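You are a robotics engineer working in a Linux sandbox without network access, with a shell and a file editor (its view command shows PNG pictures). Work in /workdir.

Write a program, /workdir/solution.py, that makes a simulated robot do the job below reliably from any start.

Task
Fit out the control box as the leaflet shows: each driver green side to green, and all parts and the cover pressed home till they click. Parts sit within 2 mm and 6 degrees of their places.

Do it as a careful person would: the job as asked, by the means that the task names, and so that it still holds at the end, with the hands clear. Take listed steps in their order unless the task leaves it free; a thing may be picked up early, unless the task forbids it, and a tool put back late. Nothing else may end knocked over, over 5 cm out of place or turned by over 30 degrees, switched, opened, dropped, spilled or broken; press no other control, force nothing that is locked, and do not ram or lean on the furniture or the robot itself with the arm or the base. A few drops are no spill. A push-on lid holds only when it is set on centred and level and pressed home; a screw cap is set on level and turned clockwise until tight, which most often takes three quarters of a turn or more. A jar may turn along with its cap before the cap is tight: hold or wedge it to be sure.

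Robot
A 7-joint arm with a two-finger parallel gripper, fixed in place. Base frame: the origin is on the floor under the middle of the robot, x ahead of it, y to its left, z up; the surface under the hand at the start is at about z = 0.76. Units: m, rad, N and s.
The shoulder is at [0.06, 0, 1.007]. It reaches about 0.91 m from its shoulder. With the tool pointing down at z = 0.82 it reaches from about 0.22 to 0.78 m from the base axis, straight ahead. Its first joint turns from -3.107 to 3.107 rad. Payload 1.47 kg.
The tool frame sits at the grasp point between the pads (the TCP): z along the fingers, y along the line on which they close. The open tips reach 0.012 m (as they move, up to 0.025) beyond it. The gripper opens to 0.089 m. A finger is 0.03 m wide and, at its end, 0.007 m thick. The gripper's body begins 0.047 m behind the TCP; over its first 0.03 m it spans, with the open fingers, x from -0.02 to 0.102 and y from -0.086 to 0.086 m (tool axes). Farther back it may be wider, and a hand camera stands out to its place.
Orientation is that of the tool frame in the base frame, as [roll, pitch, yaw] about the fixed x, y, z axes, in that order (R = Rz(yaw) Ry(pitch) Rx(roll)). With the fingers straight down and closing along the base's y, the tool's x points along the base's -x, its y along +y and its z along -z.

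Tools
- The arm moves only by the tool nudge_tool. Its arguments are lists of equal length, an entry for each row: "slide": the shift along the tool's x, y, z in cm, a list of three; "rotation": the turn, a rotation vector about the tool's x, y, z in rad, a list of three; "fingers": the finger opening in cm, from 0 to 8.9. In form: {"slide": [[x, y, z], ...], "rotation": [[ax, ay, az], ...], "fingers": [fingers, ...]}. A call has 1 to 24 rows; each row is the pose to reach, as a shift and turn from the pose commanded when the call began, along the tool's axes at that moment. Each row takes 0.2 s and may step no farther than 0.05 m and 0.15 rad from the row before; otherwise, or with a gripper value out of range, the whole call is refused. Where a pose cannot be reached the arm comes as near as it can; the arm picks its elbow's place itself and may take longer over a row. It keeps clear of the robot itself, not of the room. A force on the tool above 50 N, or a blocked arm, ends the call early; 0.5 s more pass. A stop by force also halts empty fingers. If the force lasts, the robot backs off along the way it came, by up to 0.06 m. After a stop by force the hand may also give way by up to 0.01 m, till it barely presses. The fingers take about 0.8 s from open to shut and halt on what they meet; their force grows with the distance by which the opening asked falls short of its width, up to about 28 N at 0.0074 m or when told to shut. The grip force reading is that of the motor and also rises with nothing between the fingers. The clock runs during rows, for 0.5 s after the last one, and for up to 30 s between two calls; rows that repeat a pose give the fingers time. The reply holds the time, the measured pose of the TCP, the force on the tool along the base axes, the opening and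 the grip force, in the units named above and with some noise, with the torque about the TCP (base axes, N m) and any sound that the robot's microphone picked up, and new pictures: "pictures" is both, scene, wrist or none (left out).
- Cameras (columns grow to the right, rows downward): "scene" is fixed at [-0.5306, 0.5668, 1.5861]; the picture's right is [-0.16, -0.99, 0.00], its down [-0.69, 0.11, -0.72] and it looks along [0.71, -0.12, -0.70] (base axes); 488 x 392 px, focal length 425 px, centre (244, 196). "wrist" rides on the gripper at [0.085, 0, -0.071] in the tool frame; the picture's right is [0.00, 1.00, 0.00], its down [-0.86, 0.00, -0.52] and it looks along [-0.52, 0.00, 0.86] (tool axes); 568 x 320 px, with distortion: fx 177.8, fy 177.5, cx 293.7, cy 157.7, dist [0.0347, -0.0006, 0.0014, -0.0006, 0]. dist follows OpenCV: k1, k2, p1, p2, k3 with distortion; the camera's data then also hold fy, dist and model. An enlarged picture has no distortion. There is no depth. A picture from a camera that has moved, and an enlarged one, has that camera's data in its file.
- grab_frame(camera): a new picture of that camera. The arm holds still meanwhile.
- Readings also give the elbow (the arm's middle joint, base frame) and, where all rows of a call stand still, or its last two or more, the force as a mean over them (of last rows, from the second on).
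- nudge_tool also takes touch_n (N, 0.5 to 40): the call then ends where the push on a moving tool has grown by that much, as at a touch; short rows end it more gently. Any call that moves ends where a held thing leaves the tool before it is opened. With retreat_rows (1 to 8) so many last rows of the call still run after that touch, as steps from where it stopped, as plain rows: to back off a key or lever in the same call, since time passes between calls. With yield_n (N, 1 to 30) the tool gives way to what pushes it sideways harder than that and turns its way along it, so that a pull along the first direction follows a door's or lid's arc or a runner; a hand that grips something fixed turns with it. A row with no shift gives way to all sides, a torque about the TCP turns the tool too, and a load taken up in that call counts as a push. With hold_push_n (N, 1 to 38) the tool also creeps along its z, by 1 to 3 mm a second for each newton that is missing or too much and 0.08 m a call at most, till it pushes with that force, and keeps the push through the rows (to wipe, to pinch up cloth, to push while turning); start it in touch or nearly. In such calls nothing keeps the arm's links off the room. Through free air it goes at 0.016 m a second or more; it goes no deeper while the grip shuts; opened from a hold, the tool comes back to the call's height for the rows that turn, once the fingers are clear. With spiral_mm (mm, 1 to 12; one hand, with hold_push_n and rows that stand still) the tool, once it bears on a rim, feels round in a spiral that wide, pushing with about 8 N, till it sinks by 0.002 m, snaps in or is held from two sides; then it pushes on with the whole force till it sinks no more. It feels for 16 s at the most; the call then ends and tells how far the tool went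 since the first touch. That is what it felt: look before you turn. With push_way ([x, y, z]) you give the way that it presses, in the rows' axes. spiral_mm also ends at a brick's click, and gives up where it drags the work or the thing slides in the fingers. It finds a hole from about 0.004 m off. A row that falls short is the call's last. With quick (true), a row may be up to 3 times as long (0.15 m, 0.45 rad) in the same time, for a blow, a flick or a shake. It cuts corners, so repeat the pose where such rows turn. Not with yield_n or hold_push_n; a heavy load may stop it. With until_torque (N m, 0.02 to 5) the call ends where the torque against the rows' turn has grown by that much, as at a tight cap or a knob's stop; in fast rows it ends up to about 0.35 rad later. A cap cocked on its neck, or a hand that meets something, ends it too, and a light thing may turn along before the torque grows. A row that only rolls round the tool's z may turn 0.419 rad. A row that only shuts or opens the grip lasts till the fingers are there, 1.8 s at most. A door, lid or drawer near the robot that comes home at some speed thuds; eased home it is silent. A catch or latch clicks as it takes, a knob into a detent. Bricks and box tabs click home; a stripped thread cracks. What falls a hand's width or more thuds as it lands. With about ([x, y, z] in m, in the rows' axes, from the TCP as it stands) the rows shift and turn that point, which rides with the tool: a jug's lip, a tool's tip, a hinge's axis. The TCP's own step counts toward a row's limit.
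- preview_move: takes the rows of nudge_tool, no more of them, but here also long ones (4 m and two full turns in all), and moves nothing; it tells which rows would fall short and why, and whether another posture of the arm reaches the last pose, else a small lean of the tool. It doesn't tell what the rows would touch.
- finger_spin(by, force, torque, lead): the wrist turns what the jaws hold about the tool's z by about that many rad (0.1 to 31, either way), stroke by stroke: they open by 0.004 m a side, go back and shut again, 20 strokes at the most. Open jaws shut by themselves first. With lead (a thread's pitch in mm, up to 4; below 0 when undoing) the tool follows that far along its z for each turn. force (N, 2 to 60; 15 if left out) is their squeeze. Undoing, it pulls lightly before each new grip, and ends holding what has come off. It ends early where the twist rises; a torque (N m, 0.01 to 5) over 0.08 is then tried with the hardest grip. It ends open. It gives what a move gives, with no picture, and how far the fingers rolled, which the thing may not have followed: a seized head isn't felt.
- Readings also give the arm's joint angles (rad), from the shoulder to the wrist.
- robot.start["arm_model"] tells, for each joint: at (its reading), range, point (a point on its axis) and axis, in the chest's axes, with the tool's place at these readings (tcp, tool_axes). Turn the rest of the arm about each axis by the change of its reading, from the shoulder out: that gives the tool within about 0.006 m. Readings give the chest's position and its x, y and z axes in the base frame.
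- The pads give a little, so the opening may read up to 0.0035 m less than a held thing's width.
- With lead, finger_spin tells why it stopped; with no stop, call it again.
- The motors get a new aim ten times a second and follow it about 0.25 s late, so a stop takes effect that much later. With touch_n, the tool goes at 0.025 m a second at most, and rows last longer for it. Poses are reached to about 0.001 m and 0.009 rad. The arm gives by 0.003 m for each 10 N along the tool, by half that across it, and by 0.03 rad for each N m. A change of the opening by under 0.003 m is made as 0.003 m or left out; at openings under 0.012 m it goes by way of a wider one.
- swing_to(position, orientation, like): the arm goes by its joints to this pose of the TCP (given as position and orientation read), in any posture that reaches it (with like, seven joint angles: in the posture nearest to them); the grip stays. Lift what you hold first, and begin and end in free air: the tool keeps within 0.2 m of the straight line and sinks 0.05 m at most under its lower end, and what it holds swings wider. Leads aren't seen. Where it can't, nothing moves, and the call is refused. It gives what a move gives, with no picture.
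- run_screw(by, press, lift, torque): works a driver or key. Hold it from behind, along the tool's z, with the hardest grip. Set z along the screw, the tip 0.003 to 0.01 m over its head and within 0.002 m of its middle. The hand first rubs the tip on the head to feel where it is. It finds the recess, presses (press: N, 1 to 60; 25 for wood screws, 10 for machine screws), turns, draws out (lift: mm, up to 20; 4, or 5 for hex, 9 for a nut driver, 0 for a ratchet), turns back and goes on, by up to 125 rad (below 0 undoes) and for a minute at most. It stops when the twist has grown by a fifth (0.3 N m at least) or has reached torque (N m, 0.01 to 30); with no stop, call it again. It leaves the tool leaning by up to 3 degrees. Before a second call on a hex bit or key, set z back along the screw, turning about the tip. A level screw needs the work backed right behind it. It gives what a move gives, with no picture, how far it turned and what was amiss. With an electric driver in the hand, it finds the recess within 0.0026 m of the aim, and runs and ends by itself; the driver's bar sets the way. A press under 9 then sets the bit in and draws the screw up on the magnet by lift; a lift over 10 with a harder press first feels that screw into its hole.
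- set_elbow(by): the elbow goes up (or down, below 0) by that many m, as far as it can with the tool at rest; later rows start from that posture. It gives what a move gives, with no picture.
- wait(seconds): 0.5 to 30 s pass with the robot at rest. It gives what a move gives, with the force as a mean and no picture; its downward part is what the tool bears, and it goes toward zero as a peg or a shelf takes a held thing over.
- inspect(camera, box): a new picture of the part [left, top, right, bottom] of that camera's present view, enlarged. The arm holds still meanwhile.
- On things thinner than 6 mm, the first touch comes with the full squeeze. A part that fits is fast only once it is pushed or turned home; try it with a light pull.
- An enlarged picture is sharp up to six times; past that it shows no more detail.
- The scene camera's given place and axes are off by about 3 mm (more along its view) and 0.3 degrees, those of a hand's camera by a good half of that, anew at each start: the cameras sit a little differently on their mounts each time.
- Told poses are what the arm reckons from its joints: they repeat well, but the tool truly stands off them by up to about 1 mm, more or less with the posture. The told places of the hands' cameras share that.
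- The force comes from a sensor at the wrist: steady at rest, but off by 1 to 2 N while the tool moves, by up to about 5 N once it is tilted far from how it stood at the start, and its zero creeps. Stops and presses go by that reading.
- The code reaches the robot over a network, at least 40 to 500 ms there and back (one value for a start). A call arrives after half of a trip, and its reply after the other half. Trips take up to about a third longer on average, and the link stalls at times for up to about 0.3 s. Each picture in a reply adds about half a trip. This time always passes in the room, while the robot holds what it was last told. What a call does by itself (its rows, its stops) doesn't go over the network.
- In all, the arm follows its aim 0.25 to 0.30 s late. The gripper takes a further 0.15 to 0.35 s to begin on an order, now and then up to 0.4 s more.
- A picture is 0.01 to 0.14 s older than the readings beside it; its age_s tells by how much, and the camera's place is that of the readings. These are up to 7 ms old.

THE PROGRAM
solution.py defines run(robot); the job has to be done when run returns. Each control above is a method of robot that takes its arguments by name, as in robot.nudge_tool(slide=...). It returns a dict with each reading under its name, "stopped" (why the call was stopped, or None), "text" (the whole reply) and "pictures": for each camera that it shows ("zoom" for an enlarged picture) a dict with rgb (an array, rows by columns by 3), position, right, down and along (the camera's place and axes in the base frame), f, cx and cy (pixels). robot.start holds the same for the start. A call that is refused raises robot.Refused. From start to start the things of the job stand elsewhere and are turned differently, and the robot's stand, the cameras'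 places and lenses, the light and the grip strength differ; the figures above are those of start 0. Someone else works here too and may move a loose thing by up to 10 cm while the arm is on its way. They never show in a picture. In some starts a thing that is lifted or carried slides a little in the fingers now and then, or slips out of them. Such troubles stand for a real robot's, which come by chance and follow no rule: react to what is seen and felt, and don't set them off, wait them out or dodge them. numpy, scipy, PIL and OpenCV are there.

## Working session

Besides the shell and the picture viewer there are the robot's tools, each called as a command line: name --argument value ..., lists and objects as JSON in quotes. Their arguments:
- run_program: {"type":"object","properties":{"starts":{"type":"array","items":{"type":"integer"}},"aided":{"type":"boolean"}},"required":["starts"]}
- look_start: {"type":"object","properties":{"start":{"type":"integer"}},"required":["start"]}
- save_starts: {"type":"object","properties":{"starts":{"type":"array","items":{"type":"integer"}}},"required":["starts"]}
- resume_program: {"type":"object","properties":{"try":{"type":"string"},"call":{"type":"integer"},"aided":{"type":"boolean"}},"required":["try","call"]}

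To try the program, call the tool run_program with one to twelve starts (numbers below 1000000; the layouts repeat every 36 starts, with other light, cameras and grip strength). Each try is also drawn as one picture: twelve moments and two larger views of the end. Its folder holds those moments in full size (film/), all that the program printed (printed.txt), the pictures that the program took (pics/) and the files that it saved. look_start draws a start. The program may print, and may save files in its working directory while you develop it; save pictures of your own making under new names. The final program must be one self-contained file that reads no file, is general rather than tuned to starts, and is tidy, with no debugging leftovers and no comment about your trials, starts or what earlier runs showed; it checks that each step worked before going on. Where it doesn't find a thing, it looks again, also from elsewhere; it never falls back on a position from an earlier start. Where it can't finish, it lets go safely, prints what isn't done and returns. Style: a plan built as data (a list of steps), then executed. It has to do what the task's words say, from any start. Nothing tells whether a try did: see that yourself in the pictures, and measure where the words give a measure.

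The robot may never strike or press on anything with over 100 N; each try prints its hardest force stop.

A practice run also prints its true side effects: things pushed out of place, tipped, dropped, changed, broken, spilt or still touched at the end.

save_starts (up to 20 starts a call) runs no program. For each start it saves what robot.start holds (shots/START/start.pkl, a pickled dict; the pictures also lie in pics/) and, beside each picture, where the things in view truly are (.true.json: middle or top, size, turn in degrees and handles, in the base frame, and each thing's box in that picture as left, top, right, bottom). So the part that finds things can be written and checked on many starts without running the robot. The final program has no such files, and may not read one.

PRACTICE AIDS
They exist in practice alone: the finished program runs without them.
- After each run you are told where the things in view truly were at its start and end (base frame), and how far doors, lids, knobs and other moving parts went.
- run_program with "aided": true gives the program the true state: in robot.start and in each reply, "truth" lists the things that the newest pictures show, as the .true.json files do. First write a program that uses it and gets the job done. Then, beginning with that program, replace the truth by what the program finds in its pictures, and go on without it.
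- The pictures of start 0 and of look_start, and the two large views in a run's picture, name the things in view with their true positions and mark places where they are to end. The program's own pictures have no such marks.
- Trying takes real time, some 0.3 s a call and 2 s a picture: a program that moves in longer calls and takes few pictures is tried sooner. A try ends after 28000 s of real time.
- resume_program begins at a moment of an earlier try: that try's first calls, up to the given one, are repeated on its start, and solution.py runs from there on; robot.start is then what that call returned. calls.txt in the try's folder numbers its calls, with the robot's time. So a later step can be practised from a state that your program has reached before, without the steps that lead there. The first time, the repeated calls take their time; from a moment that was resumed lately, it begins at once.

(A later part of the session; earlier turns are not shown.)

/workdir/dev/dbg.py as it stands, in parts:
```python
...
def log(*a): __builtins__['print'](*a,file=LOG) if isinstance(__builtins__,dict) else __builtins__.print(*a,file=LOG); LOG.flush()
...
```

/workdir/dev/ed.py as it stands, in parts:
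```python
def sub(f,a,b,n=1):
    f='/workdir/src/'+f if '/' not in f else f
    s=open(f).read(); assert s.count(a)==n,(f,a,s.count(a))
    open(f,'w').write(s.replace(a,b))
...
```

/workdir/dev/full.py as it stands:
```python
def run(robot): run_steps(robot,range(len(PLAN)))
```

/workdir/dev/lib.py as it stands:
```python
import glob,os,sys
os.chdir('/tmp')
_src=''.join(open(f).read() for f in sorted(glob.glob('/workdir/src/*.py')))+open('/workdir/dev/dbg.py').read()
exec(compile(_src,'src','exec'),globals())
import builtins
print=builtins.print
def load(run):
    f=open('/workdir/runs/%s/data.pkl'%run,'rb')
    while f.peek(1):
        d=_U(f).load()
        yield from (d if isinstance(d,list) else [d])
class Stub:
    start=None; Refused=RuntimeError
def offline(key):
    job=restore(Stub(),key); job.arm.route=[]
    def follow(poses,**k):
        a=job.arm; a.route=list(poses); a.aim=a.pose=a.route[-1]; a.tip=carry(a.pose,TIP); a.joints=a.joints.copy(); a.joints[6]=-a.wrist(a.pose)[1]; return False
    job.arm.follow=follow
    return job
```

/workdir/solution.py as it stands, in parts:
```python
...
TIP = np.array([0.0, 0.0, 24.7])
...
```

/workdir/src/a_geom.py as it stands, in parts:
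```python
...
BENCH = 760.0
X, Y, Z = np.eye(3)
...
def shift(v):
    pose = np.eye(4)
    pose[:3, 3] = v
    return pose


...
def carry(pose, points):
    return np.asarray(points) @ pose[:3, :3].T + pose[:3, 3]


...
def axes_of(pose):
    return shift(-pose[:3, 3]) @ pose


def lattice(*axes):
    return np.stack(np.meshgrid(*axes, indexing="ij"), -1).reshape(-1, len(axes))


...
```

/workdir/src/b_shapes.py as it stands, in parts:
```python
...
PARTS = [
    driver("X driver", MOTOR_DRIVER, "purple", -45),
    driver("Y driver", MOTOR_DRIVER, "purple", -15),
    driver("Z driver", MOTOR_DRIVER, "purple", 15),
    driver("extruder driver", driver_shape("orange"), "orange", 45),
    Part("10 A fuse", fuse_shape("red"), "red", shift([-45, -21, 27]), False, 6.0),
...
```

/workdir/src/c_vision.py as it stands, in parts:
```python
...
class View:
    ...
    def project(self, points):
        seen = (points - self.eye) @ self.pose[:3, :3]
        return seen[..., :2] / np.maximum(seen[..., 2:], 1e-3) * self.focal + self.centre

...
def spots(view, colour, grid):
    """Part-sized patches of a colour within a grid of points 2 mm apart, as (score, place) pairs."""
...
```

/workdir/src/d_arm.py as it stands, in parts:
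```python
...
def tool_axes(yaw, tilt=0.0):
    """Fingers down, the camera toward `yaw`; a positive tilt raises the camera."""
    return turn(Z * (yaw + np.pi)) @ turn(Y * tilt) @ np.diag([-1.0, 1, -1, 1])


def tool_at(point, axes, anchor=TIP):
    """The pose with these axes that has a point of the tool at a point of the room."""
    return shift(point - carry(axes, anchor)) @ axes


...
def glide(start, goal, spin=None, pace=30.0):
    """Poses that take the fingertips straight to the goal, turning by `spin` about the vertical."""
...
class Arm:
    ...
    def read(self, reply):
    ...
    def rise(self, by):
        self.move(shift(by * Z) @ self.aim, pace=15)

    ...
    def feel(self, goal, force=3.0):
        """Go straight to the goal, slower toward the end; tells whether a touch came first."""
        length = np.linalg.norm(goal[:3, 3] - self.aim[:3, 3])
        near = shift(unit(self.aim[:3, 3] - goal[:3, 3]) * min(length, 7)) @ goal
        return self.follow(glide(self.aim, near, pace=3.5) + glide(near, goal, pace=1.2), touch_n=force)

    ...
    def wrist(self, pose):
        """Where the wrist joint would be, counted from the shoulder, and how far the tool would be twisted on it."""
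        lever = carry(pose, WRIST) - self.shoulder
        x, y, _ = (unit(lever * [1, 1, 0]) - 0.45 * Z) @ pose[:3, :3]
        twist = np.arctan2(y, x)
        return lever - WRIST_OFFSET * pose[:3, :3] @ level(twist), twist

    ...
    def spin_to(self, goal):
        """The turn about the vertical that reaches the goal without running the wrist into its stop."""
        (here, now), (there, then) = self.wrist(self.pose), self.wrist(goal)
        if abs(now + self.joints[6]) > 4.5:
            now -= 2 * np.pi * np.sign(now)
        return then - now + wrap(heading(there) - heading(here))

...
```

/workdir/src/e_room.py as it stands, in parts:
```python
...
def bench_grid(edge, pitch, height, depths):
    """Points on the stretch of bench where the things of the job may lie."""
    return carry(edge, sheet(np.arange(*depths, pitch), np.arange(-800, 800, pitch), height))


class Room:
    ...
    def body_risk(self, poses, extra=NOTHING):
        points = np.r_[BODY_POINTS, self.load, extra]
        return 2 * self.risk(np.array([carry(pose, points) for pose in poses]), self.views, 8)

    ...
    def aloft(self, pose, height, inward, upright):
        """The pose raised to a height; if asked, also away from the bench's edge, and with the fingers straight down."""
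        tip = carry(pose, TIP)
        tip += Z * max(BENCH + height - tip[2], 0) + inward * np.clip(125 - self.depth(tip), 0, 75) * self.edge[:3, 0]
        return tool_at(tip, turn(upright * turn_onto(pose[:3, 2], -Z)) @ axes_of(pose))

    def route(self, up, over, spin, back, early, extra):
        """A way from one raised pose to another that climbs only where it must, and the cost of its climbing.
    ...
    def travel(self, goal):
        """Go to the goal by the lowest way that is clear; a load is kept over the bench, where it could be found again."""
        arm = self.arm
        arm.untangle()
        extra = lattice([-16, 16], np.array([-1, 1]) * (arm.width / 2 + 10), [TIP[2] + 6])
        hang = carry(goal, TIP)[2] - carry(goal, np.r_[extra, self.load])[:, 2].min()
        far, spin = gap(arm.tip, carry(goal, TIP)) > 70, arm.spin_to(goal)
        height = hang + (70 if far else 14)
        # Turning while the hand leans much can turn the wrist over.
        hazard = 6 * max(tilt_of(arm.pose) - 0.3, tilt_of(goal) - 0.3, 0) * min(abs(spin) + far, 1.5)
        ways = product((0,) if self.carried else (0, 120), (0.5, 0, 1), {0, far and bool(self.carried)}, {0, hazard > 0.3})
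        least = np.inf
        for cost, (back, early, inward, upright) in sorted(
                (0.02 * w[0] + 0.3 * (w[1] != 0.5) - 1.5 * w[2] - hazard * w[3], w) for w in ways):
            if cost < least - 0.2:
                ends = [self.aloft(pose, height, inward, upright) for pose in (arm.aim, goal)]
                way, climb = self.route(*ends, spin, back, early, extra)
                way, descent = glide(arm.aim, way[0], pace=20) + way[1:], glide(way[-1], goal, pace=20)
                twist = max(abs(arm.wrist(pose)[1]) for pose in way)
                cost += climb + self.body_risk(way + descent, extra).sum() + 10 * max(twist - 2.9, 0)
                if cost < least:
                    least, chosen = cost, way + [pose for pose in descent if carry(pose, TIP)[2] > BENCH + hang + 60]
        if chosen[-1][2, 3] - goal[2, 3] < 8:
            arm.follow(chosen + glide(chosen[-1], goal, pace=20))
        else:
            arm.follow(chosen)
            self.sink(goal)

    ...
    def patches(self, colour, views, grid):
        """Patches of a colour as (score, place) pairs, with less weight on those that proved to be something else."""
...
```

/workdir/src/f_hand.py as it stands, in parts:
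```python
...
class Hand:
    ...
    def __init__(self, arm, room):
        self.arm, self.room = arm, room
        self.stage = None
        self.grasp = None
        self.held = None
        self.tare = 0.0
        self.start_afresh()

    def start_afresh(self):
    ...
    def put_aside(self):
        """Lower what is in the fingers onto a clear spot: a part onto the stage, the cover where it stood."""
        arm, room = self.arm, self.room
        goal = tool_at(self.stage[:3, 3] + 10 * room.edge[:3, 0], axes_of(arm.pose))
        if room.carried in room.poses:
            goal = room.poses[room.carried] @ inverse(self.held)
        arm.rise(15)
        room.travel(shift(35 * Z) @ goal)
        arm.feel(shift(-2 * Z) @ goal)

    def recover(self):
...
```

```bash
cd /workdir; cat > /tmp/a2.py <<'E'
exec(open('/workdir/dev/lib.py').read())
import re
t=open('/workdir/runs/027_start6/log.txt').read(); key=re.search(r'fit the Z.*\n== ck (\S+)',t).group(1)
job=offline(key); arm,room,hand=job.arm,job.room,job.hand
room.carried=PARTS[0].shape; room.load=lattice([-8,8],[-10,10],[10,28]); arm.width=20
start,goal=(tool_at(np.array([614,202,785.]),tool_axes(.2,.75)),tool_at(np.array([454,-400,787.]),tool_axes(.3+np.pi,.75)))
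arm.follow([start])
extra = lattice([-16, 16], np.array([-1, 1]) * (arm.width / 2 + 10), [TIP[2] + 6])
hang = carry(goal, TIP)[2] - carry(goal, np.r_[extra, room.load])[:, 2].min()
spin=arm.spin_to(goal); print('hang',hang,spin)
for up in (0,1):
    ends=[room.aloft(p,hang+70,1,up) for p in (start,goal)]
    way,climb=room.route(*ends,spin,0,.5,extra)
    a=glide(arm.aim,way[0],pace=20); d=glide(way[-1],goal,pace=20)
    print(up,climb,room.body_risk(a,extra).round(1),room.body_risk(way,extra).round(1),room.body_risk(d,extra).round(1),[round(arm.wrist(p)[1],2) for p in a+way])
print({k:v[:3,3].round() for k,v in zip('BCT',room.poses.values())})
E
python3 /tmp/a2.py
```

```text
hang 15.29635337361617 -2.784670081860199
0 0.0 [0. 0. 0. 0.] [0. 0. 0. 0. 0. 0. 0. 0. 0. 0. 0. 0. 0. 0. 0. 0. 0. 0. 0. 0. 0. 0. 0. 0. 0. 0.] [0. 0. 0. 0.] [np.float64(-0.49), np.float64(-0.49), np.float64(-0.49), np.float64(-0.49), np.float64(-0.49), np.float64(-0.72), np.float64(-0.91), np.float64(-1.06), np.float64(-1.19), np.float64(-1.29), np.float64(-1.39), np.float64(-1.47), np.float64(-1.54), np.float64(-1.61), np.float64(-1.67), np.float64(-1.72), np.float64(-1.77), np.float64(-1.83), np.float64(-1.88), np.float64(-1.93), np.float64(-1.97), np.float64(-2.02), np.float64(-2.07), np.float64(-2.12), np.float64(-2.16), np.float64(-2.21), np.float64(-2.26), np.float64(-2.31), np.float64(-2.37), np.float64(-2.42)]
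1 0.9038461538461539 [0. 0. 0. 0. 0. 0. 0. 2. 2. 2. 2. 0.] [0. 0. 0. 0. 0. 0. 0. 0. 0. 0. 0. 0. 0. 0. 0. 0. 0. 0. 0. 0. 0. 0. 0. 0. 0. 0.] [0. 0. 0. 0. 0. 0.] [np.float64(-0.42), np.float64(-0.37), np.float64(-0.32), np.float64(-0.29), np.float64(-0.26), np.float64(-0.23), np.float64(-0.21), np.float64(-0.2), np.float64(-0.18), np.float64(-0.17), np.float64(-0.16), np.float64(-0.15), np.float64(-0.15), np.float64(-0.23), np.float64(-0.31), np.float64(-0.39), np.float64(-0.47), np.float64(-0.55), np.float64(-0.63), np.float64(-0.7), np.float64(-0.78), np.float64(-0.85), np.float64(-0.92), np.float64(-0.99), np.float64(-1.07), np.float64(-1.14), np.float64(-1.22), np.float64(-1.3), np.float64(-1.37), np.float64(-1.45), np.float64(-1.53), np.float64(-1.61), np.float64(-1.69), np.float64(-1.78), np.float64(-1.86), np.float64(-1.95), np.float64(-2.03), np.float64(-2.12)]
{'B': array([512., 115., 760.]), 'C': array([ 494., -153.,  760.]), 'T': array([542., 290., 760.])}
```

```bash
cd /workdir; cat > /tmp/e.py <<'E'
exec(open('/workdir/dev/ed.py').read())
sub('src/e_room.py','''                way, descent = glide(arm.aim, way[0], pace=20) + way[1:], glide(way[-1], goal, pace=20)
''','''                up, over = (tool_at(carry(way[k], TIP), axes_of(pose)) for k, pose in ((0, arm.aim), (-1, goal)))
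                way = glide(arm.aim, up, pace=20) + glide(up, way[0]) + way[1:-1] + glide(way[-1], over)
                descent = glide(over, goal, pace=20)
''')
sub('src/f_hand.py','''        arm.rise(15)
        room.travel(shift(35 * Z) @ goal)
        arm.feel(shift(-2 * Z) @ goal)
''','''        self.stuck += 1
        if self.stuck > 3:
            goal = shift(Z * (BENCH - carry(arm.pose, room.load)[:, 2].min())) @ arm.pose
        else:
            arm.rise(15)
            room.travel(shift(35 * Z) @ goal)
        arm.feel(shift(-2 * Z) @ goal)
        self.stuck = 0
''')
sub('src/f_hand.py','''        """Lower what is in the fingers onto a clear spot: a part onto the stage, the cover where it stood."""
''','''        """Lower a held part onto the stage and the cover where it stood, or, if that fails again and again, just here."""
''')
sub('src/f_hand.py','''        self.tare = 0.0
''','''        self.tare = 0.0
        self.stuck = 0
''')
E
cat dev/ed.py; python3 /tmp/e.py; python3 /tmp/a.py | tail -6; bash dev/mk.sh dev/dbg.py dev/full.py
```

```text
def sub(f,a,b,n=1):
    f='/workdir/src/'+f if '/' not in f else f
    s=open(f).read(); assert s.count(a)==n,(f,a,s.count(a))
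    open(f,'w').write(s.replace(a,b))
def between(f,a,b,new):
    f='/workdir/src/'+f if '/' not in f else f
    s=open(f).read(); i=s.index(a); j=s.index(b,i+1) if b else len(s)
    open(f,'w').write(s[:i]+new+s[j:])
cpu 0.24
[[ 614  614  614  614  614  614  614  614  614  601  587  574  561  547  534  522  509  497  485  472  460  454  454  454]
 [ 202  202  202  202  202  202  202  202  202  152  102   52    1  -49  -99 -145 -192 -238 -284 -331 -377 -400 -400 -400]
 [  44   82  121  159  197  235  235  235  235  210  160  110   85   85   85   85   85   85   85   85   85   85   85   85]
 [  75   75   75   75   75   75   50   25    0    0    0    0    0    0    0    0    0    0    0    0    0   25   50   75]
 [ -49  -49  -49  -49  -49  -49  -29  -20  -15  -32  -48  -63  -78  -92 -105 -120 -134 -149 -164 -180 -196 -222 -233 -239]]
```

run_program --starts '[6,8,9,11]' --aided true

```text
start 6: the program ran to its end; ended at 1095 s after 560 calls; force stops 0; side effects: none; picture: runs/028_start6/film.png
truly, at the start (base frame, m): control box middle [0.512, 0.115, 0.774], turned -16.0 degrees; motor driver middle [0.528, 0.36, 0.772], turned 165.0 degrees; motor driver middle [0.456, 0.243, 0.767], turned -71.0 degrees; motor driver middle [0.643, 0.179, 0.767], turned -8.0 degrees; extruder driver middle [0.431, 0.319, 0.767], turned 112.0 degrees; ten-amp fuse middle [0.599, 0.029, 0.762], turned 56.0 degrees; twenty-amp fuse middle [0.514, 0.01, 0.762], turned -169.0 degrees; bed relay middle [0.638, 0.275, 0.768], turned -115.0 degrees; fan cover middle [0.492, -0.154, 0.789], turned 80.0 degrees; antistatic holder middle [0.542, 0.29, 0.766], turned -90.0 degrees; control box leaflet middle [0.53, 0.62, 0.893], turned -83.0 degrees;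 solder reel middle [0.712, 0.39, 0.796], turned -90.0 degrees
truly, at the end (base frame, m): control box middle [0.511, 0.115, 0.774], turned -16.0 degrees; motor driver middle [0.532, 0.135, 0.792], turned -16.0 degrees; motor driver middle [0.475, 0.151, 0.793], turned -16.0 degrees; motor driver middle [0.504, 0.143, 0.793], turned -16.0 degrees; extruder driver middle [0.561, 0.127, 0.792], turned -16.0 degrees; ten-amp fuse middle [0.462, 0.107, 0.79], turned -16.0 degrees; twenty-amp fuse middle [0.489, 0.099, 0.79], turned -16.0 degrees; bed relay middle [0.52, 0.09, 0.797], turned 164.0 degrees; fan cover middle [0.511, 0.115, 0.806], turned 164.0 degrees; flux brush middle [0.665, 0.09, 0.769], turned -90.0 degrees; antistatic holder middle [0.542, 0.29, 0.766], turned -90.0 degrees; lithium cell middle [0.698, 0.169, 0.769], turned -85.0 degrees; test cradle clamp middle [0.75, 0.057, 0.847], turned to 105.0 degrees (shut 0.0, open 105.0); lithium cell middle [0.761, 0.159, 0.769], turned -85.0 degrees; driver board middle [0.705, 0.29, 0.764], turned -82.0 degrees; test cradle middle [0.755, -0.01, 0.776], turned -90.0 degrees
truly, parts that move: test cradle clamp turns from 0 (shut) to 105 (open) degrees: 105 at the start, 105 to 105 on the way, 105 at the end; soldering station heat dial turns from 0 (shut) to 180 (open) degrees: 0 at the start, 0 to 0 on the way, 0 at the end; reflow hot plate power switch turns from -12 (shut) to 12 (open) degrees: -12 at the start, -12 to -12 on the way, -12 at the end

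start 8: the program ran to its end; ended at 1171 s after 567 calls; force stops 0; side effects: none; picture: runs/028_start8/film.png
truly, at the start (base frame, m): control box middle [0.649, -0.056, 0.774], turned -172.0 degrees; motor driver middle [0.744, -0.152, 0.767], turned -148.0 degrees; motor driver middle [0.766, -0.065, 0.767], turned -105.0 degrees; motor driver middle [0.59, 0.113, 0.767], turned -168.0 degrees; extruder driver middle [0.765, -0.011, 0.767], turned -26.0 degrees; ten-amp fuse middle [0.604, -0.187, 0.762], turned -2.0 degrees; twenty-amp fuse middle [0.606, 0.051, 0.762], turned 41.0 degrees; bed relay middle [0.689, 0.088, 0.773], turned -152.0 degrees; fan cover middle [0.662, -0.301, 0.789], turned -80.0 degrees
truly, at the end (base frame, m): control box middle [0.649, -0.056, 0.774], turned -172.0 degrees; motor driver middle [0.668, -0.079, 0.793], turned -172.0 degrees; motor driver middle [0.697, -0.075, 0.792], turned -172.0 degrees; motor driver middle [0.638, -0.083, 0.793], turned -172.0 degrees; extruder driver middle [0.608, -0.087, 0.793], turned -171.0 degrees; ten-amp fuse middle [0.691, -0.029, 0.79], turned -172.0 degrees; twenty-amp fuse middle [0.663, -0.033, 0.79], turned -172.0 degrees; bed relay middle [0.631, -0.038, 0.797], turned 8.0 degrees; fan cover middle [0.649, -0.056, 0.806], turned 8.0 degrees; flux brush middle [0.815, -0.06, 0.769], turned -90.0 degrees; test cradle clamp middle [0.9, -0.093, 0.847], turned to 105.0 degrees (shut 0.0, open 105.0); lithium cell middle [0.848, 0.019, 0.769], turned -85.0 degrees; antistatic holder middle [0.708, 0.165, 0.766], turned -91.0 degrees; lithium cell middle [0.911, 0.009, 0.769], turned -85.0 degrees; test cradle middle [0.905, -0.16, 0.776], turned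 -90.0 degrees; driver board middle [0.855, 0.14, 0.764], turned -82.0 degrees
truly, parts that move: test cradle clamp turns from 0 (shut) to 105 (open) degrees: 105 at the start, 105 to 105 on the way, 105 at the end

start 9: the program ran to its end; ended at 1449 s after 708 calls; force stops 0; side effects: none; picture: runs/028_start9/film.png
truly, at the start (base frame, m): control box middle [0.658, -0.097, 0.774], turned -107.0 degrees; motor driver middle [0.536, 0.031, 0.767], turned -19.0 degrees; motor driver middle [0.743, 0.211, 0.767], turned -27.0 degrees; motor driver middle [0.592, 0.027, 0.767], turned -63.0 degrees; extruder driver middle [0.552, -0.092, 0.767], turned 63.0 degrees; ten-amp fuse middle [0.571, 0.089, 0.762], turned -6.0 degrees; twenty-amp fuse middle [0.753, 0.111, 0.762], turned 26.0 degrees; bed relay middle [0.714, 0.02, 0.768], turned 27.0 degrees; fan cover middle [0.658, -0.339, 0.789], turned 163.0 degrees; antistatic holder middle [0.642, 0.14, 0.766], turned -90.0 degrees; flux brush middle [0.765, -0.06, 0.769], turned -90.0 degrees; lithium cell middle [0.798, 0.019, 0.769], turned -85.0 degrees; test cradle clamp middle [0.85, -0.093, 0.847], turned to 105.0 degrees (shut 0.0, open 105.0); driver board middle [0.805, 0.14, 0.764], turned -82.0 degrees
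truly, at the end (base frame, m): control box middle [0.658, -0.097, 0.774], turned -107.0 degrees; motor driver middle [0.695, -0.061, 0.793], turned -107.0 degrees; motor driver middle [0.677, -0.118, 0.793], turned -108.0 degrees; motor driver middle [0.687, -0.09, 0.793], turned -107.0 degrees; extruder driver middle [0.668, -0.147, 0.793], turned -107.0 degrees; ten-amp fuse middle [0.651, -0.047, 0.79], turned -107.0 degrees; bed relay middle [0.633, -0.105, 0.797], turned 73.0 degrees; fan cover middle [0.658, -0.097, 0.806], turned -107.0 degrees; flux brush middle [0.765, -0.06, 0.769], turned -90.0 degrees; test cradle clamp middle [0.85, -0.093, 0.847], turned to 105.0 degrees (shut 0.0, open 105.0); lithium cell middle [0.798, 0.019, 0.769], turned -85.0 degrees; test cradle middle [0.855, -0.16, 0.776], turned -90.0 degrees; black banana plug middle [0.893, -0.14, 0.793], turned -90.0 degrees; lithium cell middle [0.861, 0.009, 0.769], turned -85.0 degrees; red banana plug middle [0.893, -0.18, 0.793], turned -90.0 degrees; antistatic holder middle [0.642, 0.14, 0.766], turned -90.0 degrees
truly, parts that move: test cradle clamp turns from 0 (shut) to 105 (open) degrees: 105 at the start, 105 to 105 on the way, 105 at the end; heat gun trigger slides from 0 (shut) to 8 (open) mm: -0 at the start, -0 to -0 on the way, -0 at the end; soldering station heat dial turns from 0 (shut) to 180 (open) degrees: 0 at the start, 0 to 0 on the way, 0 at the end; soldering station power switch turns from -12 (shut) to 12 (open) degrees: -12 at the start, -12 to -12 on the way, -12 at the end

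start 11: the program ran to its end; ended at 1959 s after 954 calls; force stops 0; side effects: none; picture: runs/028_start11/film.png
truly, at the start (base frame, m): control box middle [0.586, 0.058, 0.774], turned -3.0 degrees; motor driver middle [0.683, 0.345, 0.767], turned 77.0 degrees; motor driver middle [0.475, 0.361, 0.767], turned -108.0 degrees; motor driver middle [0.712, -0.065, 0.767], turned 89.0 degrees; extruder driver middle [0.488, 0.058, 0.767], turned -16.0 degrees; ten-amp fuse middle [0.697, 0.216, 0.762], turned -74.0 degrees; twenty-amp fuse middle [0.534, 0.265, 0.767], turned 27.0 degrees; bed relay middle [0.544, 0.377, 0.768], turned 121.0 degrees; fan cover middle [0.58, -0.103, 0.789], turned -76.0 degrees; antistatic holder middle [0.555, 0.234, 0.766], turned -83.0 degrees; flux brush middle [0.715, 0.09, 0.769], turned -90.0 degrees; test cradle clamp middle [0.8, 0.057, 0.847], turned to 105.0 degrees (shut 0.0, open 105.0); lithium cell middle [0.748, 0.169, 0.769], turned -85.0 degrees
truly, at the end (base frame, m): control box middle [0.585, 0.058, 0.774], turned -3.0 degrees; motor driver middle [0.602, 0.082, 0.792], turned -3.0 degrees; motor driver middle [0.572, 0.084, 0.792], turned -3.0 degrees; motor driver middle [0.542, 0.085, 0.792], turned -3.0 degrees; extruder driver middle [0.632, 0.081, 0.792], turned -3.0 degrees; ten-amp fuse middle [0.539, 0.039, 0.79], turned 177.0 degrees; bed relay middle [0.6, 0.036, 0.797], turned -3.0 degrees; fan cover middle [0.585, 0.058, 0.806], turned -3.0 degrees; flux brush middle [0.715, 0.09, 0.769], turned -90.0 degrees; test cradle clamp middle [0.8, 0.057, 0.847], turned to 105.0 degrees (shut 0.0, open 105.0); antistatic holder middle [0.555, 0.234, 0.766], turned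 -83.0 degrees; lithium cell middle [0.748, 0.169, 0.769], turned -85.0 degrees; test cradle middle [0.805, -0.01, 0.776], turned -90.0 degrees; lithium cell middle [0.811, 0.159, 0.769], turned -85.0 degrees; black banana plug middle [0.843, 0.01, 0.793], turned -90.0 degrees; red banana plug middle [0.843, -0.03, 0.793], turned -90.0 degrees
truly, parts that move: test cradle clamp turns from 0 (shut) to 105 (open) degrees: 105 at the start, 105 to 105 on the way, 105 at the end; soldering station power switch turns from -12 (shut) to 12 (open) degrees: -12 at the start, -12 to -12 on the way, -12 at the end; bench power supply power switch turns from -12 (shut) to 12 (open) degrees: -12 at the start, -12 to -12 on the way, -12 at the end; bench power supply volts dial turns from 0 (shut) to 270 (open) degrees: 0 at the start, 0 to 0 on the way, 0 at the end; heat gun trigger slides from 0 (shut) to 8 (open) mm: -0 at the start, -0 to -0 on the way, -0 at the end; soldering station heat dial turns from 0 (shut) to 180 (open) degrees: 0 at the start, 0 to 0 on the way, 0 at the end; heat gun power switch turns from -12 (shut) to 12 (open) degrees: -12 at the start, -12 to -12 on the way, -12 at the end
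```

```bash
cd /workdir; bash dev/brief.sh 028
```

```text
#### 028_start11
    stage [ 506. -420.  760.] head 0.30 edge [444.   0. 760.] cover [580. -99. 760.] box [585.  58. 760.] mount [ 1.1  2.1 -3.6]
X driver [t=36 call 23]
    carried up to 178 cpu 0.2
    held 0.16 d [ 0.   0.1 -0.1] [ 0.2 -0.5  0. ] pic 5
Y driver [t=197 call 99]
    >>   the fingers don't hold it as they should [t=320 call 149]
    >>   the fingers don't hold it as they should [t=360 call 166]
    early touch 14.9 [0.1 0.5 0.3]
    put_aside
    examine [ 516. -420.  768.] 0.31 [ 515. -424.  766.] tilt 3 head -3 err 0.9,3 pic 11
    held 0.18 d [ 0.  -0.1  0.1] [0.2 0.1 0. ] pic 14
    press (False, np.float64(0.4)) z0 797.3 0.0@4 0.0@8 0.0@12 0.0@14 0.1@18 0.4@22 side 2
    >>   the fingers don't hold it as they should [t=438 call 207]
    early touch 12.4 [0.4 0.4 0.6]
    ...
Z driver [t=519 call 251]
    examine [ 780. -156.  768.] 0.10 [ 788. -168.  765.] tilt 0 head -16 err 332.1,0 pic 20
    examine [452. 360. 768.] 0.00   pic 20
    examine [541. 369. 768.] 0.00   pic 20
    examine [712. -42. 768.] 0.00   pic 20
    examine [ 729. -141.  768.] 0.04 [ 734. -165.  768.] tilt 102 head 102 err 293.3,102 pic 21
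    examine [ 813. -163.  768.] 0.07 [ 815. -169.  768.] tilt 24 head 177 err 352.1,24 pic 22
    examine [546. 372. 768.] 0.05 [535. 384. 771.] tilt 95 head -58 err 149.1,-7 pic 23
    examine [ 734. -140.  768.] 0.10 [ 782. -193.  781.] tilt 136 head 81 err 346.7,136 pic 24
    examine [682. 346. 768.] 0.29 [680. 340. 768.] tilt 102 head 77 err 1.3,0 pic 25
    ...
extruder driver [t=1153 call 560]
    >>   the fingers don't hold it as they should [t=1275 call 610]
10 A fuse [t=1350 call 652]
    STOP stopped in row 10: the held thing left the tool; the commanded pose is [] tip [ 565. -244.  840.] F [ 0.5  0.9 -0.8] w 0.0
    >>   stopped in row 10: the held thing left the tool [t=1442 call 690]
    examine [ 552. -247.  768.] 0.00   pic 47
20 A fuse [t=1567 call 758]
    SHOVE [536. 266. 767.] -> [551. 270. 767.] z [-0.29 -0.08 -0.95]
bed relay [t=1748 call 848]
    held 0.13 d [-0.3 -0.  -0.2] [0.  0.7 0. ] pic 65
put on the cover [t=1874 call 910]
    STOP stopped in row 7: the held thing left the tool; the commanded pose is  [] tip [580. -80. 872.] F [ 0.8  1.2 -0.5] w 16.8
    SHORT 139 1.11 q [ 0.15  0.27 -0.32  1.93  0.1   0.96  0.93] twist -1.01 tip [580. -80. 872.] call 921
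    carried up to 113 cpu 0.0
    >>   stopped in row 7: the held thing left the tool [t=1899 call 921]
    carried up to 127 cpu 0.0
    early touch 17.1 [ 0.9  1.1 -0.3]
    put_aside
    carried up to 113 cpu 0.0
    early touch 11.9 [ 0.8  1.2 -0.8]
    ...
#### 028_start6
    stage [ 454. -420.  760.] head 0.30 edge [392.   0. 760.] cover [ 494. -154.  760.] box [512. 115. 760.] mount [ 0.3  0.9 -0.5]
X driver [t=33 call 23]
    carried up to 151 cpu 0.1
Y driver [t=183 call 98]
    carried up to 226 cpu 0.1
    held 0.36 d [1.  0.1 0.2] [ 0.4 -4.1  0.1] pic 12
Z driver [t=336 call 175]
    carried up to 183 cpu 0.2
extruder driver [t=501 call 254]
10 A fuse [t=665 call 332]
    carried up to 151 cpu 0.1
20 A fuse [t=779 call 394]
    STOP stopped in row 10: the held thing left the tool; the commanded pose is [] tip [517. -73. 837.] F [ 0.  -0.9 -0.5] w 0.0
    >>   stopped in row 10: the held thing left the tool [t=808 call 409]
bed relay [t=921 call 471]
    carried up to 152 cpu 0.3
put on the cover [t=1045 call 533]
    carried up to 114 cpu 0.0
    early touch 7.6 [-0.5 -1.1  0.2]
    >> END cpu 103 rss 382 [(-1, -1), (-1, -1), (-1, -1)] [t=1095 call 560]
#### 028_start8
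    stage [ 590. -460.  760.] head 0.30 edge [540.   0. 760.] cover [ 659. -298.  760.] box [649. -56. 760.] mount [ 0.7 -2.1 -1.4]
X driver [t=38 call 23]
    press (False, np.float64(3.9)) z0 792.5 0.5@3 2.0@4 2.5@6 2.8@8 3.1@10 3.3@12 4.2@15 4.3@18 4.4@21 4.4@24 4.4@26 4.4@30 4.4@33 4.4@35 4.4@39 4.4@40 side 2
Y driver [t=251 call 123]
Z driver [t=418 call 200]
    held 0.19 d [ 0.1 -0.1 -0. ] [-0.2 -0.1  0.1] pic 19
extruder driver [t=588 call 280]
    carried up to 227 cpu 0.2
    examine [ 600. -461.  773.] 0.33 [ 600. -458.  765.] tilt 0 head 86 err 0.2,0 pic 23
10 A fuse [t=753 call 357]
20 A fuse [t=870 call 417]
bed relay [t=993 call 478]
    held 0.49 d [ 0.9  0.2 -1.4] [ 0.   4.7 -0. ] pic 42
put on the cover [t=1120 call 541]
    carried up to 114 cpu 0.0
    early touch 7.3 [ 1.1  0.3 -0.5]
    >> END cpu 100 rss 383 [(-1, -1), (-1, -1), (-1, -1)] [t=1170 call 567]
#### 028_start9
    stage [ 554. -440.  760.] head 0.30 edge [492.   0. 760.] cover [ 659. -334.  760.] box [658. -97. 760.] mount [ 3.2  1.5 -0.6]
X driver [t=34 call 23]
    examine [ 563. -441.  772.] 0.33 [ 566. -438.  766.] tilt 3 head 39 err 0.9,3 pic 2
    held 0.19 d [ 0.1 -0.1 -0. ] [-0.2 -0.6 -0. ] pic 5
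Y driver [t=186 call 101]
    examine [ 563. -441.  772.] 0.35 [ 567. -438.  766.] tilt 3 head 39 err 1.1,3 pic 9
Z driver [t=337 call 177]
    early touch 7.3 [0.1 0.1 0.9]
    SHOVE [738. 215. 768.] -> [752. 218. 768.] z [-0. -0. -1.]
    SHOVE [751. 218. 768.] -> [758. 230. 768.] z [ 0.  0. -1.]
    carried up to 111 cpu 0.6
    examine [ 564. -441.  772.] 0.33 [ 567. -438.  766.] tilt 3 head 38 err 0.5,3 pic 18
    >>   the fingers don't hold it as they should [t=601 call 275]
    early touch 16.7 [0.3 0.1 1.2]
    put_aside
    examine [ 564. -440.  768.] 0.33 [ 562. -440.  766.] tilt 0 head -107 err 0.6,0 pic 19
    ...
extruder driver [t=727 call 339]
    >>   the fingers don't hold it as they should [t=857 call 393]
    early touch 14.7 [0.4 0.2 0.8]
    put_aside
10 A fuse [t=936 call 437]
20 A fuse [t=1045 call 496]
    STOP stopped in row 20: the held thing left the tool; the commanded pose is [] tip [ 636. -207.  839.] F [ 0.7  0.9 -0.1] w 0.0
    >>   stopped in row 20: the held thing left the tool [t=1165 call 551]
    sits True share 0.55 sup 0.13 [-1.  0. -0.] pic 47
bed relay [t=1277 call 614]
    carried up to 226 cpu 0.1
    held 0.55 d [ 1.1 -0.  -2. ] [0.  4.8 0. ] pic 50
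put on the cover [t=1394 call 677]
    carried up to 114 cpu 0.0
    held 0.19 d [-0.   0.2 -0.1] [ 0.  -0.8  0.1] pic 55
    early touch 10.8 [ 0.9  0.4 -0.9]
    >> END cpu 142 rss 385 [(-1, -1), (-1, -1), (-1, -1)] [t=1449 call 708]
```

```bash
cd /workdir; awk '/fit the Y/,/fit the extruder/' runs/028_start11/log.txt | cut -c1-190; echo; awk '/put on the cover/,0' runs/028_start11/log.txt | cut -c1-190
```

```text
>> fit the Y driver [t=197 call 99]
== ck 67840_99
  examine [472. 360. 768.] 0.40 [475. 366. 769.] tilt 102 head -109 err 1.6,0 pic 7
   grasp 0.2 tip [475. 364. 761.] z [ 0.  0. -1.] cam -1.9 open 30/20 cov 0.97 strain 1.7 risk 0.0 0.0
   gripped w 20.4 held [-1.7 -0.  17.3]
   weight 0.28
  examine [ 500. -422.  770.] 0.50 [ 506. -420.  768.] tilt 102 head -163 err 0.7,0 pic 8
   gripped w 20.4 held [-6.8 -0.  26.2]
  examine [ 516. -420.  772.] 0.53 [ 518. -419.  766.] tilt 0 head 16 err 1.0,0 pic 9
   grasp -1.0 tip [ 518. -419.  767.] z [ 0. -0. -1.] cam 0.3 open 30/20 cov 0.74 strain 0.1 risk 0.0 0.0
>>   the fingers don't hold it as they should [t=320 call 149]
== ck 67840_151
  examine [ 518. -419.  772.] 0.37 [ 519. -423.  766.] tilt 0 head 16 err 1.5,0 pic 10
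   grasp 3.2 tip [ 519. -423.  766.] z [-0.  0. -1.] cam 0.3 open 30/20 cov 0.74 strain 0.1 risk 0.0 0.0
   gripped w 20.4 held [-0.1  0.  26.1]
   weight 0.14
>>   the fingers don't hold it as they should [t=360 call 166]
     early touch 14.9 [0.1 0.5 0.3]
   put_aside
== ck 67840_172
  examine [ 516. -420.  768.] 0.31 [ 515. -424.  766.] tilt 3 head -3 err 0.9,3 pic 11
   grasp 1.9 tip [ 515. -424.  767.] z [-0.05  0.02 -1.  ] cam -0.1 open 30/20 cov 0.74 strain 0.0 risk 0.0 0.0
   gripped w 19.7 held [ 0.  0. 26.]
   weight 0.20
   held 0.28 d [0.1 0.5 0.3] [-0.3 -0.7 -0.4] pic 12
   box True 0.45 d [-0.5 -0.  -0.2] [-0.   0.   0.2]
   box True 0.41 d [ 0.2  0.  -0. ] [-0.  0.  0.]
   held 0.25 d [-0.1 -0.2 -0.1] [ 0.5  0.1 -0.2] pic 13
   held 0.18 d [ 0.  -0.1  0.1] [0.2 0.1 0. ] pic 14
   rim d [-0.4 -0.3 -0.4]
   press (False, np.float64(0.4)) z0 797.3 0.0@4 0.0@8 0.0@12 0.0@14 0.1@18 0.4@22 side 2
>>   the fingers don't hold it as they should [t=438 call 207]
     early touch 12.4 [0.4 0.4 0.6]
   put_aside
== ck 67840_213
  examine [ 515. -420.  768.] 0.31 [ 515. -423.  766.] tilt 3 head -2 err 0.9,3 pic 15
   grasp 2.1 tip [ 515. -423.  766.] z [-0.05  0.01 -1.  ] cam -0.0 open 30/20 cov 0.74 strain 0.0 risk 0.0 0.0
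   gripped w 20.4 held [ 0.6  0.  25.6]
   weight 0.15
   held 0.31 d [ 0.1  0.3 -0.1] [-0.4 -1.8 -0.2] pic 16
   box True 0.47 d [-0.1 -0.1 -0.2] [-0.   0.  -0.2]
   box True 0.43 d [0.1 0.1 0.2] [-0.  0.  0.]
   held 0.20 d [ 0. -0.  0.] [-0.1  0.  -0. ] pic 17
   held 0.16 d [ 0.1  0.1 -0. ] [ 0.2 -0.3  0.1] pic 18
   rim d [0.3 0.1 0.2]
   press (True, np.float64(6.2)) z0 795.5 1.6@2 2.2@5 2.6@7 3.8@8 4.6@12 5.0@14 7.8@13 side 3
   sits True share 0.84 sup 0.34 [ 1.  0. -1.] pic 19
>> fit the Z driver [t=519 call 251]
== ck 67840_251
  examine [ 780. -156.  768.] 0.10 [ 788. -168.  765.] tilt 0 head -16 err 332.1,0 pic 20
  examine [452. 360. 768.] 0.00   pic 20
  examine [541. 369. 768.] 0.00   pic 20
  examine [712. -42. 768.] 0.00   pic 20
  examine [ 729. -141.  768.] 0.04 [ 734. -165.  768.] tilt 102 head 102 err 293.3,102 pic 21
  examine [ 813. -163.  768.] 0.07 [ 815. -169.  768.] tilt 24 head 177 err 352.1,24 pic 22
   survey
  examine [546. 372. 768.] 0.05 [535. 384. 771.] tilt 95 head -58 err 149.1,-7 pic 23
  examine [ 734. -140.  768.] 0.10 [ 782. -193.  781.] tilt 136 head 81 err 346.7,136 pic 24
   survey
  examine [682. 346. 768.] 0.29 [680. 340. 768.] tilt 102 head 77 err 1.3,0 pic 25
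   grasp 2.9 tip [683. 350. 766.] z [ 0.07  0.29 -0.96] cam -1.8 open 30/20 cov 0.78 strain 0.3 risk 0.0 0.0
   gripped w 20.4 held [ 9.4 -0.  19.3]
   weight 0.28
  examine [ 501. -422.  767.] 0.53 [ 507. -419.  768.] tilt 102 head -162 err 1.0,0 pic 26
   gripped w 20.4 held [-7.4 -0.  26.6]
  examine [ 516. -420.  772.] 0.55 [ 518. -420.  765.] tilt 0 head 18 err 0.7,0 pic 27
   grasp 1.0 tip [ 518. -420.  766.] z [-0. -0. -1.] cam 0.3 open 30/20 cov 0.74 strain 0.1 risk 0.0 0.0
   gripped w 20.4 held [ 0.4 -0.  26. ]
   weight 0.04
>>   the fingers don't hold it as they should [t=818 call 403]
     STOP stopped in row 5: the held thing left the tool; the commanded pose is  [] tip [ 534. -420.  809.] F [0.3 0.5 0. ] w 0.0
>>   stopped in row 5: the held thing left the tool [t=827 call 406]
== ck 67840_408
  examine [ 534. -420.  768.] 0.31 [ 526. -461.  772.] tilt 120 head -64 err 2.0,1 pic 28
   grasp 2.9 tip [ 527. -463.  762.] z [ 0.  0. -1.] cam 1.7 open 31/21 cov 0.98 strain 0.5 risk 0.0 0.0
   gripped w 15.6 held [ 2.7 -0.7 14.9]
   weight 0.22
  examine [ 502. -421.  768.] 0.28 [ 507. -420.  771.] tilt 120 head -176 err 1.5,1 pic 29
   gripped w 15.1 held [-4.5  0.  23.2]
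     STOP stopped in row 11: the held thing left the tool; the commanded pose is [] tip [ 508. -421.  791.] F [0.1 0.2 0. ] w 0.0
>>   stopped in row 11: the held thing left the tool [t=913 call 442]
== ck 67840_444
  examine [ 499. -422.  768.] 0.44 [ 478. -399.  768.] tilt 102 head -107 err 0.9,0 pic 30
   grasp 0.8 tip [ 478. -401.  761.] z [ 0.  0. -1.] cam 1.3 open 30/20 cov 0.87 strain 0.3 risk 0.0 0.0
   gripped w 20.4 held [ 2.6  0.  17.7]
   weight 0.13
  examine [ 500. -422.  767.] 0.46 [ 506. -420.  768.] tilt 102 head -166 err 1.6,0 pic 31
   gripped w 20.4 held [-6.7  0.  26.5]
     STOP stopped in row 14: the held thing left the tool; the commanded pose is [] tip [ 505. -421.  791.] F [ 0.2   0.52 -0.36] w 0.0
>>   stopped in row 14: the held thing left the tool [t=995 call 476]
== ck 67840_478
  examine [ 496. -423.  768.] 0.39 [ 492. -419.  765.] tilt 0 head 41 err 1.4,0 pic 32
   grasp 1.0 tip [ 492. -419.  766.] z [-0.  0. -1.] cam 0.7 open 30/20 cov 0.74 strain 0.2 risk 0.0 0.0
   gripped w 20.4 held [-0.   0.  25.8]
   weight 0.46
>>   the fingers don't hold it as they should [t=1034 call 493]
     early touch 14.9 [0.4 0.8 0.4]
   put_aside
   survey
stage [ 502. -340.  760.] head 0.45 edge [440.   0. 760.] cover [ 578. -101.  760.] box [584.  58. 760.] mount [ 0.9  2.1 -3.5]
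== ck 67840_521
  examine [ 516. -421.  768.] 0.30 [ 515. -424.  766.] tilt 3 head -2 err 1.7,3 pic 33
   grasp 1.1 tip [ 515. -424.  767.] z [-0.05  0.02 -1.  ] cam -0.0 open 30/20 cov 0.74 strain 0.0 risk 0.0 0.0
   gripped w 19.7 held [ 0.3 -0.  26. ]
   weight 0.01
   held 0.25 d [0.2 0.9 0.2] [-0.2 -1.8 -0.2] pic 34
   box True 0.44 d [ 0.3 -0.2  0.3] [-0.   0.  -0.1]
   box True 0.39 d [0.2 0.  0.2] [-0.   0.   0.1]
   held 0.23 d [-0.2 -0.3  0.1] [ 0.5  1.2 -0.2] pic 35
   held 0.19 d [ 0.  -0.3 -0. ] [ 0.1 -0.1 -0. ] pic 36
   rim d [-0.6 -0.6 -0.4]
   press (True, np.float64(6.5)) z0 796.0 1.2@2 2.0@5 2.3@7 2.5@10 2.9@14 4.1@14 4.2@17 7.7@20 side 2
   sits True share 0.74 sup 0.24 [ 1. -0. -1.] pic 37
>> fit the extruder driver [t=1153 call 560]

>> put on the cover [t=1874 call 910]
== ck 67840_910
  located [ 579. -102.  760.] tilt 0 head -76 ([0.58, -0.103, 0.789], -76.0) sup 0.47 pic 68
   grasp 0.0 tip [ 579. -102.  805.] z [ 0.  0. -1.] cam -1.3 open 54/40 cov 1.00 strain 0.1 risk 0.0 0.0
   gripped w 40.1 held [-0.   0.4 67.4]
     STOP stopped in row 7: the held thing left the tool; the commanded pose is  [] tip [580. -80. 872.] F [ 0.8  1.2 -0.5] w 16.8
     SHORT 139 1.11 q [ 0.15  0.27 -0.32  1.93  0.1   0.96  0.93] twist -1.01 tip [580. -80. 872.] call 921
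     carried up to 113 cpu 0.0
>>   stopped in row 7: the held thing left the tool [t=1899 call 921]
     carried up to 127 cpu 0.0
     early touch 17.1 [ 0.9  1.1 -0.3]
   put_aside
== ck 67840_926
  located [ 539. -107.  760.] tilt 0 head 123 ([0.54, -0.108, 0.789], -56.0) sup 0.42 pic 69
   grasp 0.2 tip [ 539. -107.  805.] z [-0.  0. -1.] cam 0.6 open 54/40 cov 1.00 strain 0.1 risk 0.0 0.0
   gripped w 40.1 held [-0.2  0.2 67.3]
     carried up to 113 cpu 0.0
   held 0.25 d [ 0.5 -0.3  0.3] [-0.  -1.  -0.2] pic 70
   box True 0.11 d [-0.2 -2.1  0.6] [ 0.  -0.  -0.1]
   held 0.27 d [-0.2 -0.  -0.1] [-0.   0.2  0.1] pic 71
     early touch 11.9 [ 0.8  1.2 -0.8]
   press (True, np.float64(3.4)) z0 824.9 2.7@2 4.7@-0 5.0@2 5.2@7 5.2@10 5.2@13 6.1@16 side 4
>> take the hand away [t=1957 call 953]
== ck 67840_953
>> END cpu 183 rss 503 [(-1, -1), (-1, -1), (-1, -1)] [t=1959 call 954]
```

View /workdir/runs/028_start11/ov0.png

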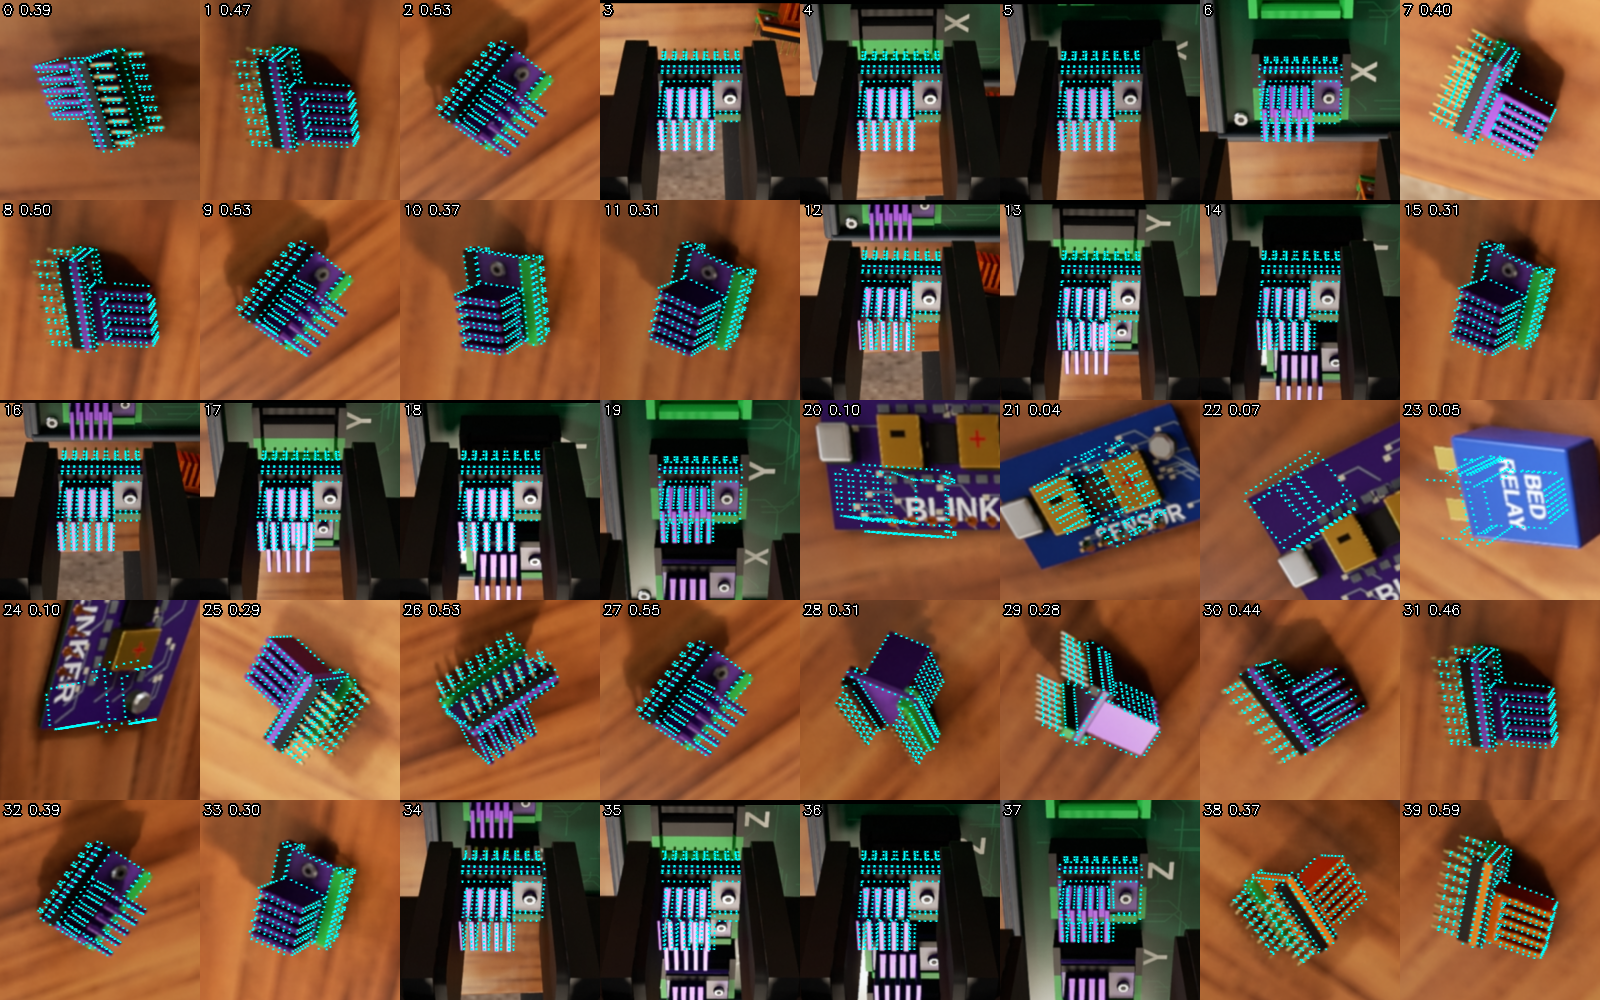

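```bash
cd /workdir; grep -B3 "carried up to \(1[5-9]\|2\)" runs/028_*/log.txt | cut -c1-200 | grep -v "gripped\|weight\|^--" | sed 's/runs.028_//; s/.log.txt//' ; cat dev/pics.py; ls runs/028_start11/pics | head -20
```

```text
start11-   grasp 3.6 tip [710. -72. 763.] z [-0.05 -0.14 -0.99] cam -1.9 open 33/23 cov 0.82 strain 0.3 risk 0.0 0.0
start11:     carried up to 178 cpu 0.2
start6-   grasp 0.8 tip [455. 247. 761.] z [ 0.  0. -1.] cam 1.9 open 30/20 cov 0.88 strain 0.1 risk 0.0 0.0
start6:     carried up to 151 cpu 0.1
start6-   grasp 0.7 tip [640. 179. 761.] z [ 0.  0. -1.] cam -0.1 open 30/20 cov 0.89 strain 0.0 risk 0.0 0.0
start6:     carried up to 226 cpu 0.1
start6-   grasp 7.9 tip [530. 369. 773.] z [ 0.24  0.09 -0.97] cam -1.8 open 33/23 cov 0.38 strain 1.3 risk 0.0 0.0
start6:     carried up to 183 cpu 0.2
start6-   grasp 1.6 tip [597.  27. 761.] z [ 0.  0. -1.] cam 1.0 open 29/19 cov 0.74 strain 0.1 risk 0.0 0.0
start6:     carried up to 151 cpu 0.1
start6-   grasp 1.0 tip [639. 277. 761.] z [ 0.  0. -1.] cam 1.1 open 33/23 cov 0.83 strain 0.0 risk 0.0 1.2
start6:     carried up to 152 cpu 0.3
start8-   grasp 1.0 tip [758.  -8. 761.] z [ 0.  0. -1.] cam -0.5 open 30/20 cov 0.90 strain 0.8 risk 0.0 0.0
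start8:     carried up to 227 cpu 0.2
start9-   grasp 1.4 tip [708.  17. 761.] z [ 0.  0. -1.] cam 0.5 open 32/22 cov 0.83 strain 0.0 risk 0.0 0.0
start9:     carried up to 226 cpu 0.1
import sys,cv2,numpy as np
# pics.py run:idx ... -> /tmp/m.png
ims=[]
for a in sys.argv[1:]:
    r,i=a.split(':'); P=np.load('/workdir/runs/%s/ov.npy'%r)
    lo,hi=(i.split('-')*2)[:2]; ims+=list(P[int(lo):int(hi)+1])
ims+=[0*ims[0]]*(-len(ims)%6)
cv2.imwrite('/tmp/m.png',np.concatenate([np.concatenate(ims[i:i+6],1) for i in range(0,len(ims),6)]))
000_scene.json
000_scene.png
000_wrist.json
000_wrist.png
007_zoom.json
007_zoom.png
010_zoom.json
010_zoom.png
011_zoom.json
011_zoom.png
012_zoom.json
012_zoom.png
014_zoom.json
014_zoom.png
016_zoom.json
016_zoom.png
017_zoom.json
017_zoom.png
020_zoom.json
020_zoom.png
```

```bash
cd /workdir; cat > /tmp/b.py <<'E'
exec(open('/workdir/dev/lib.py').read())
job=offline('67840_251'); arm,room,hand=job.arm,job.room,job.hand
P=np.array([683,345,768.])
ims=[]
for v in room.details:
    im=(v.rgb[...,::-1]*255).astype(np.uint8).copy(); c=v.project(P); cv2.circle(im,tuple(int(x) for x in c),22,(0,255,255),1)
    for s,p in spots(v,'purple',bench_grid(room.edge,2,8,(0,560))):
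        c=v.project(p); cv2.putText(im,'%.0f'%s,(int(c[0])+8,int(c[1])),0,.5,(255,255,255),1); 
    ims.append(im)
cv2.imwrite('/tmp/m.png',np.concatenate([np.concatenate(ims[:2],1),np.concatenate(ims[2:4],1)]))
print([(round(s),p.round()) for s,p in room.patches('purple',room.details,bench_grid(room.edge,2,8,(0,560)))],room.emptied)
E
python3 /tmp/b.py
```

```text
[(219, array([712., -62., 768.])), (55, array([ 780., -156.,  768.])), (23, array([ 782., -176.,  768.])), (18, array([712., -42., 768.])), (17, array([ 736., -164.,  768.])), (15, array([ 730., -142.,  768.])), (205, array([472., 360., 768.])), (24, array([452., 360., 768.])), (17, array([548., 374., 768.])), (13, array([470., 340., 768.]))] [array([712., -62., 768.]), array([ 500.17, -421.4 ,  767.64]), array([ 515.88, -420.47,  771.37]), array([472., 360., 768.]), array([ 500.35, -421.68,  770.2 ]), array([ 516.16, -419.94,  771.74]), array([ 517.86, -419.3 ,  771.64]), array([ 515.93, -419.73,  768.  ]), array([ 515.41, -419.75,  768.  ])]
```

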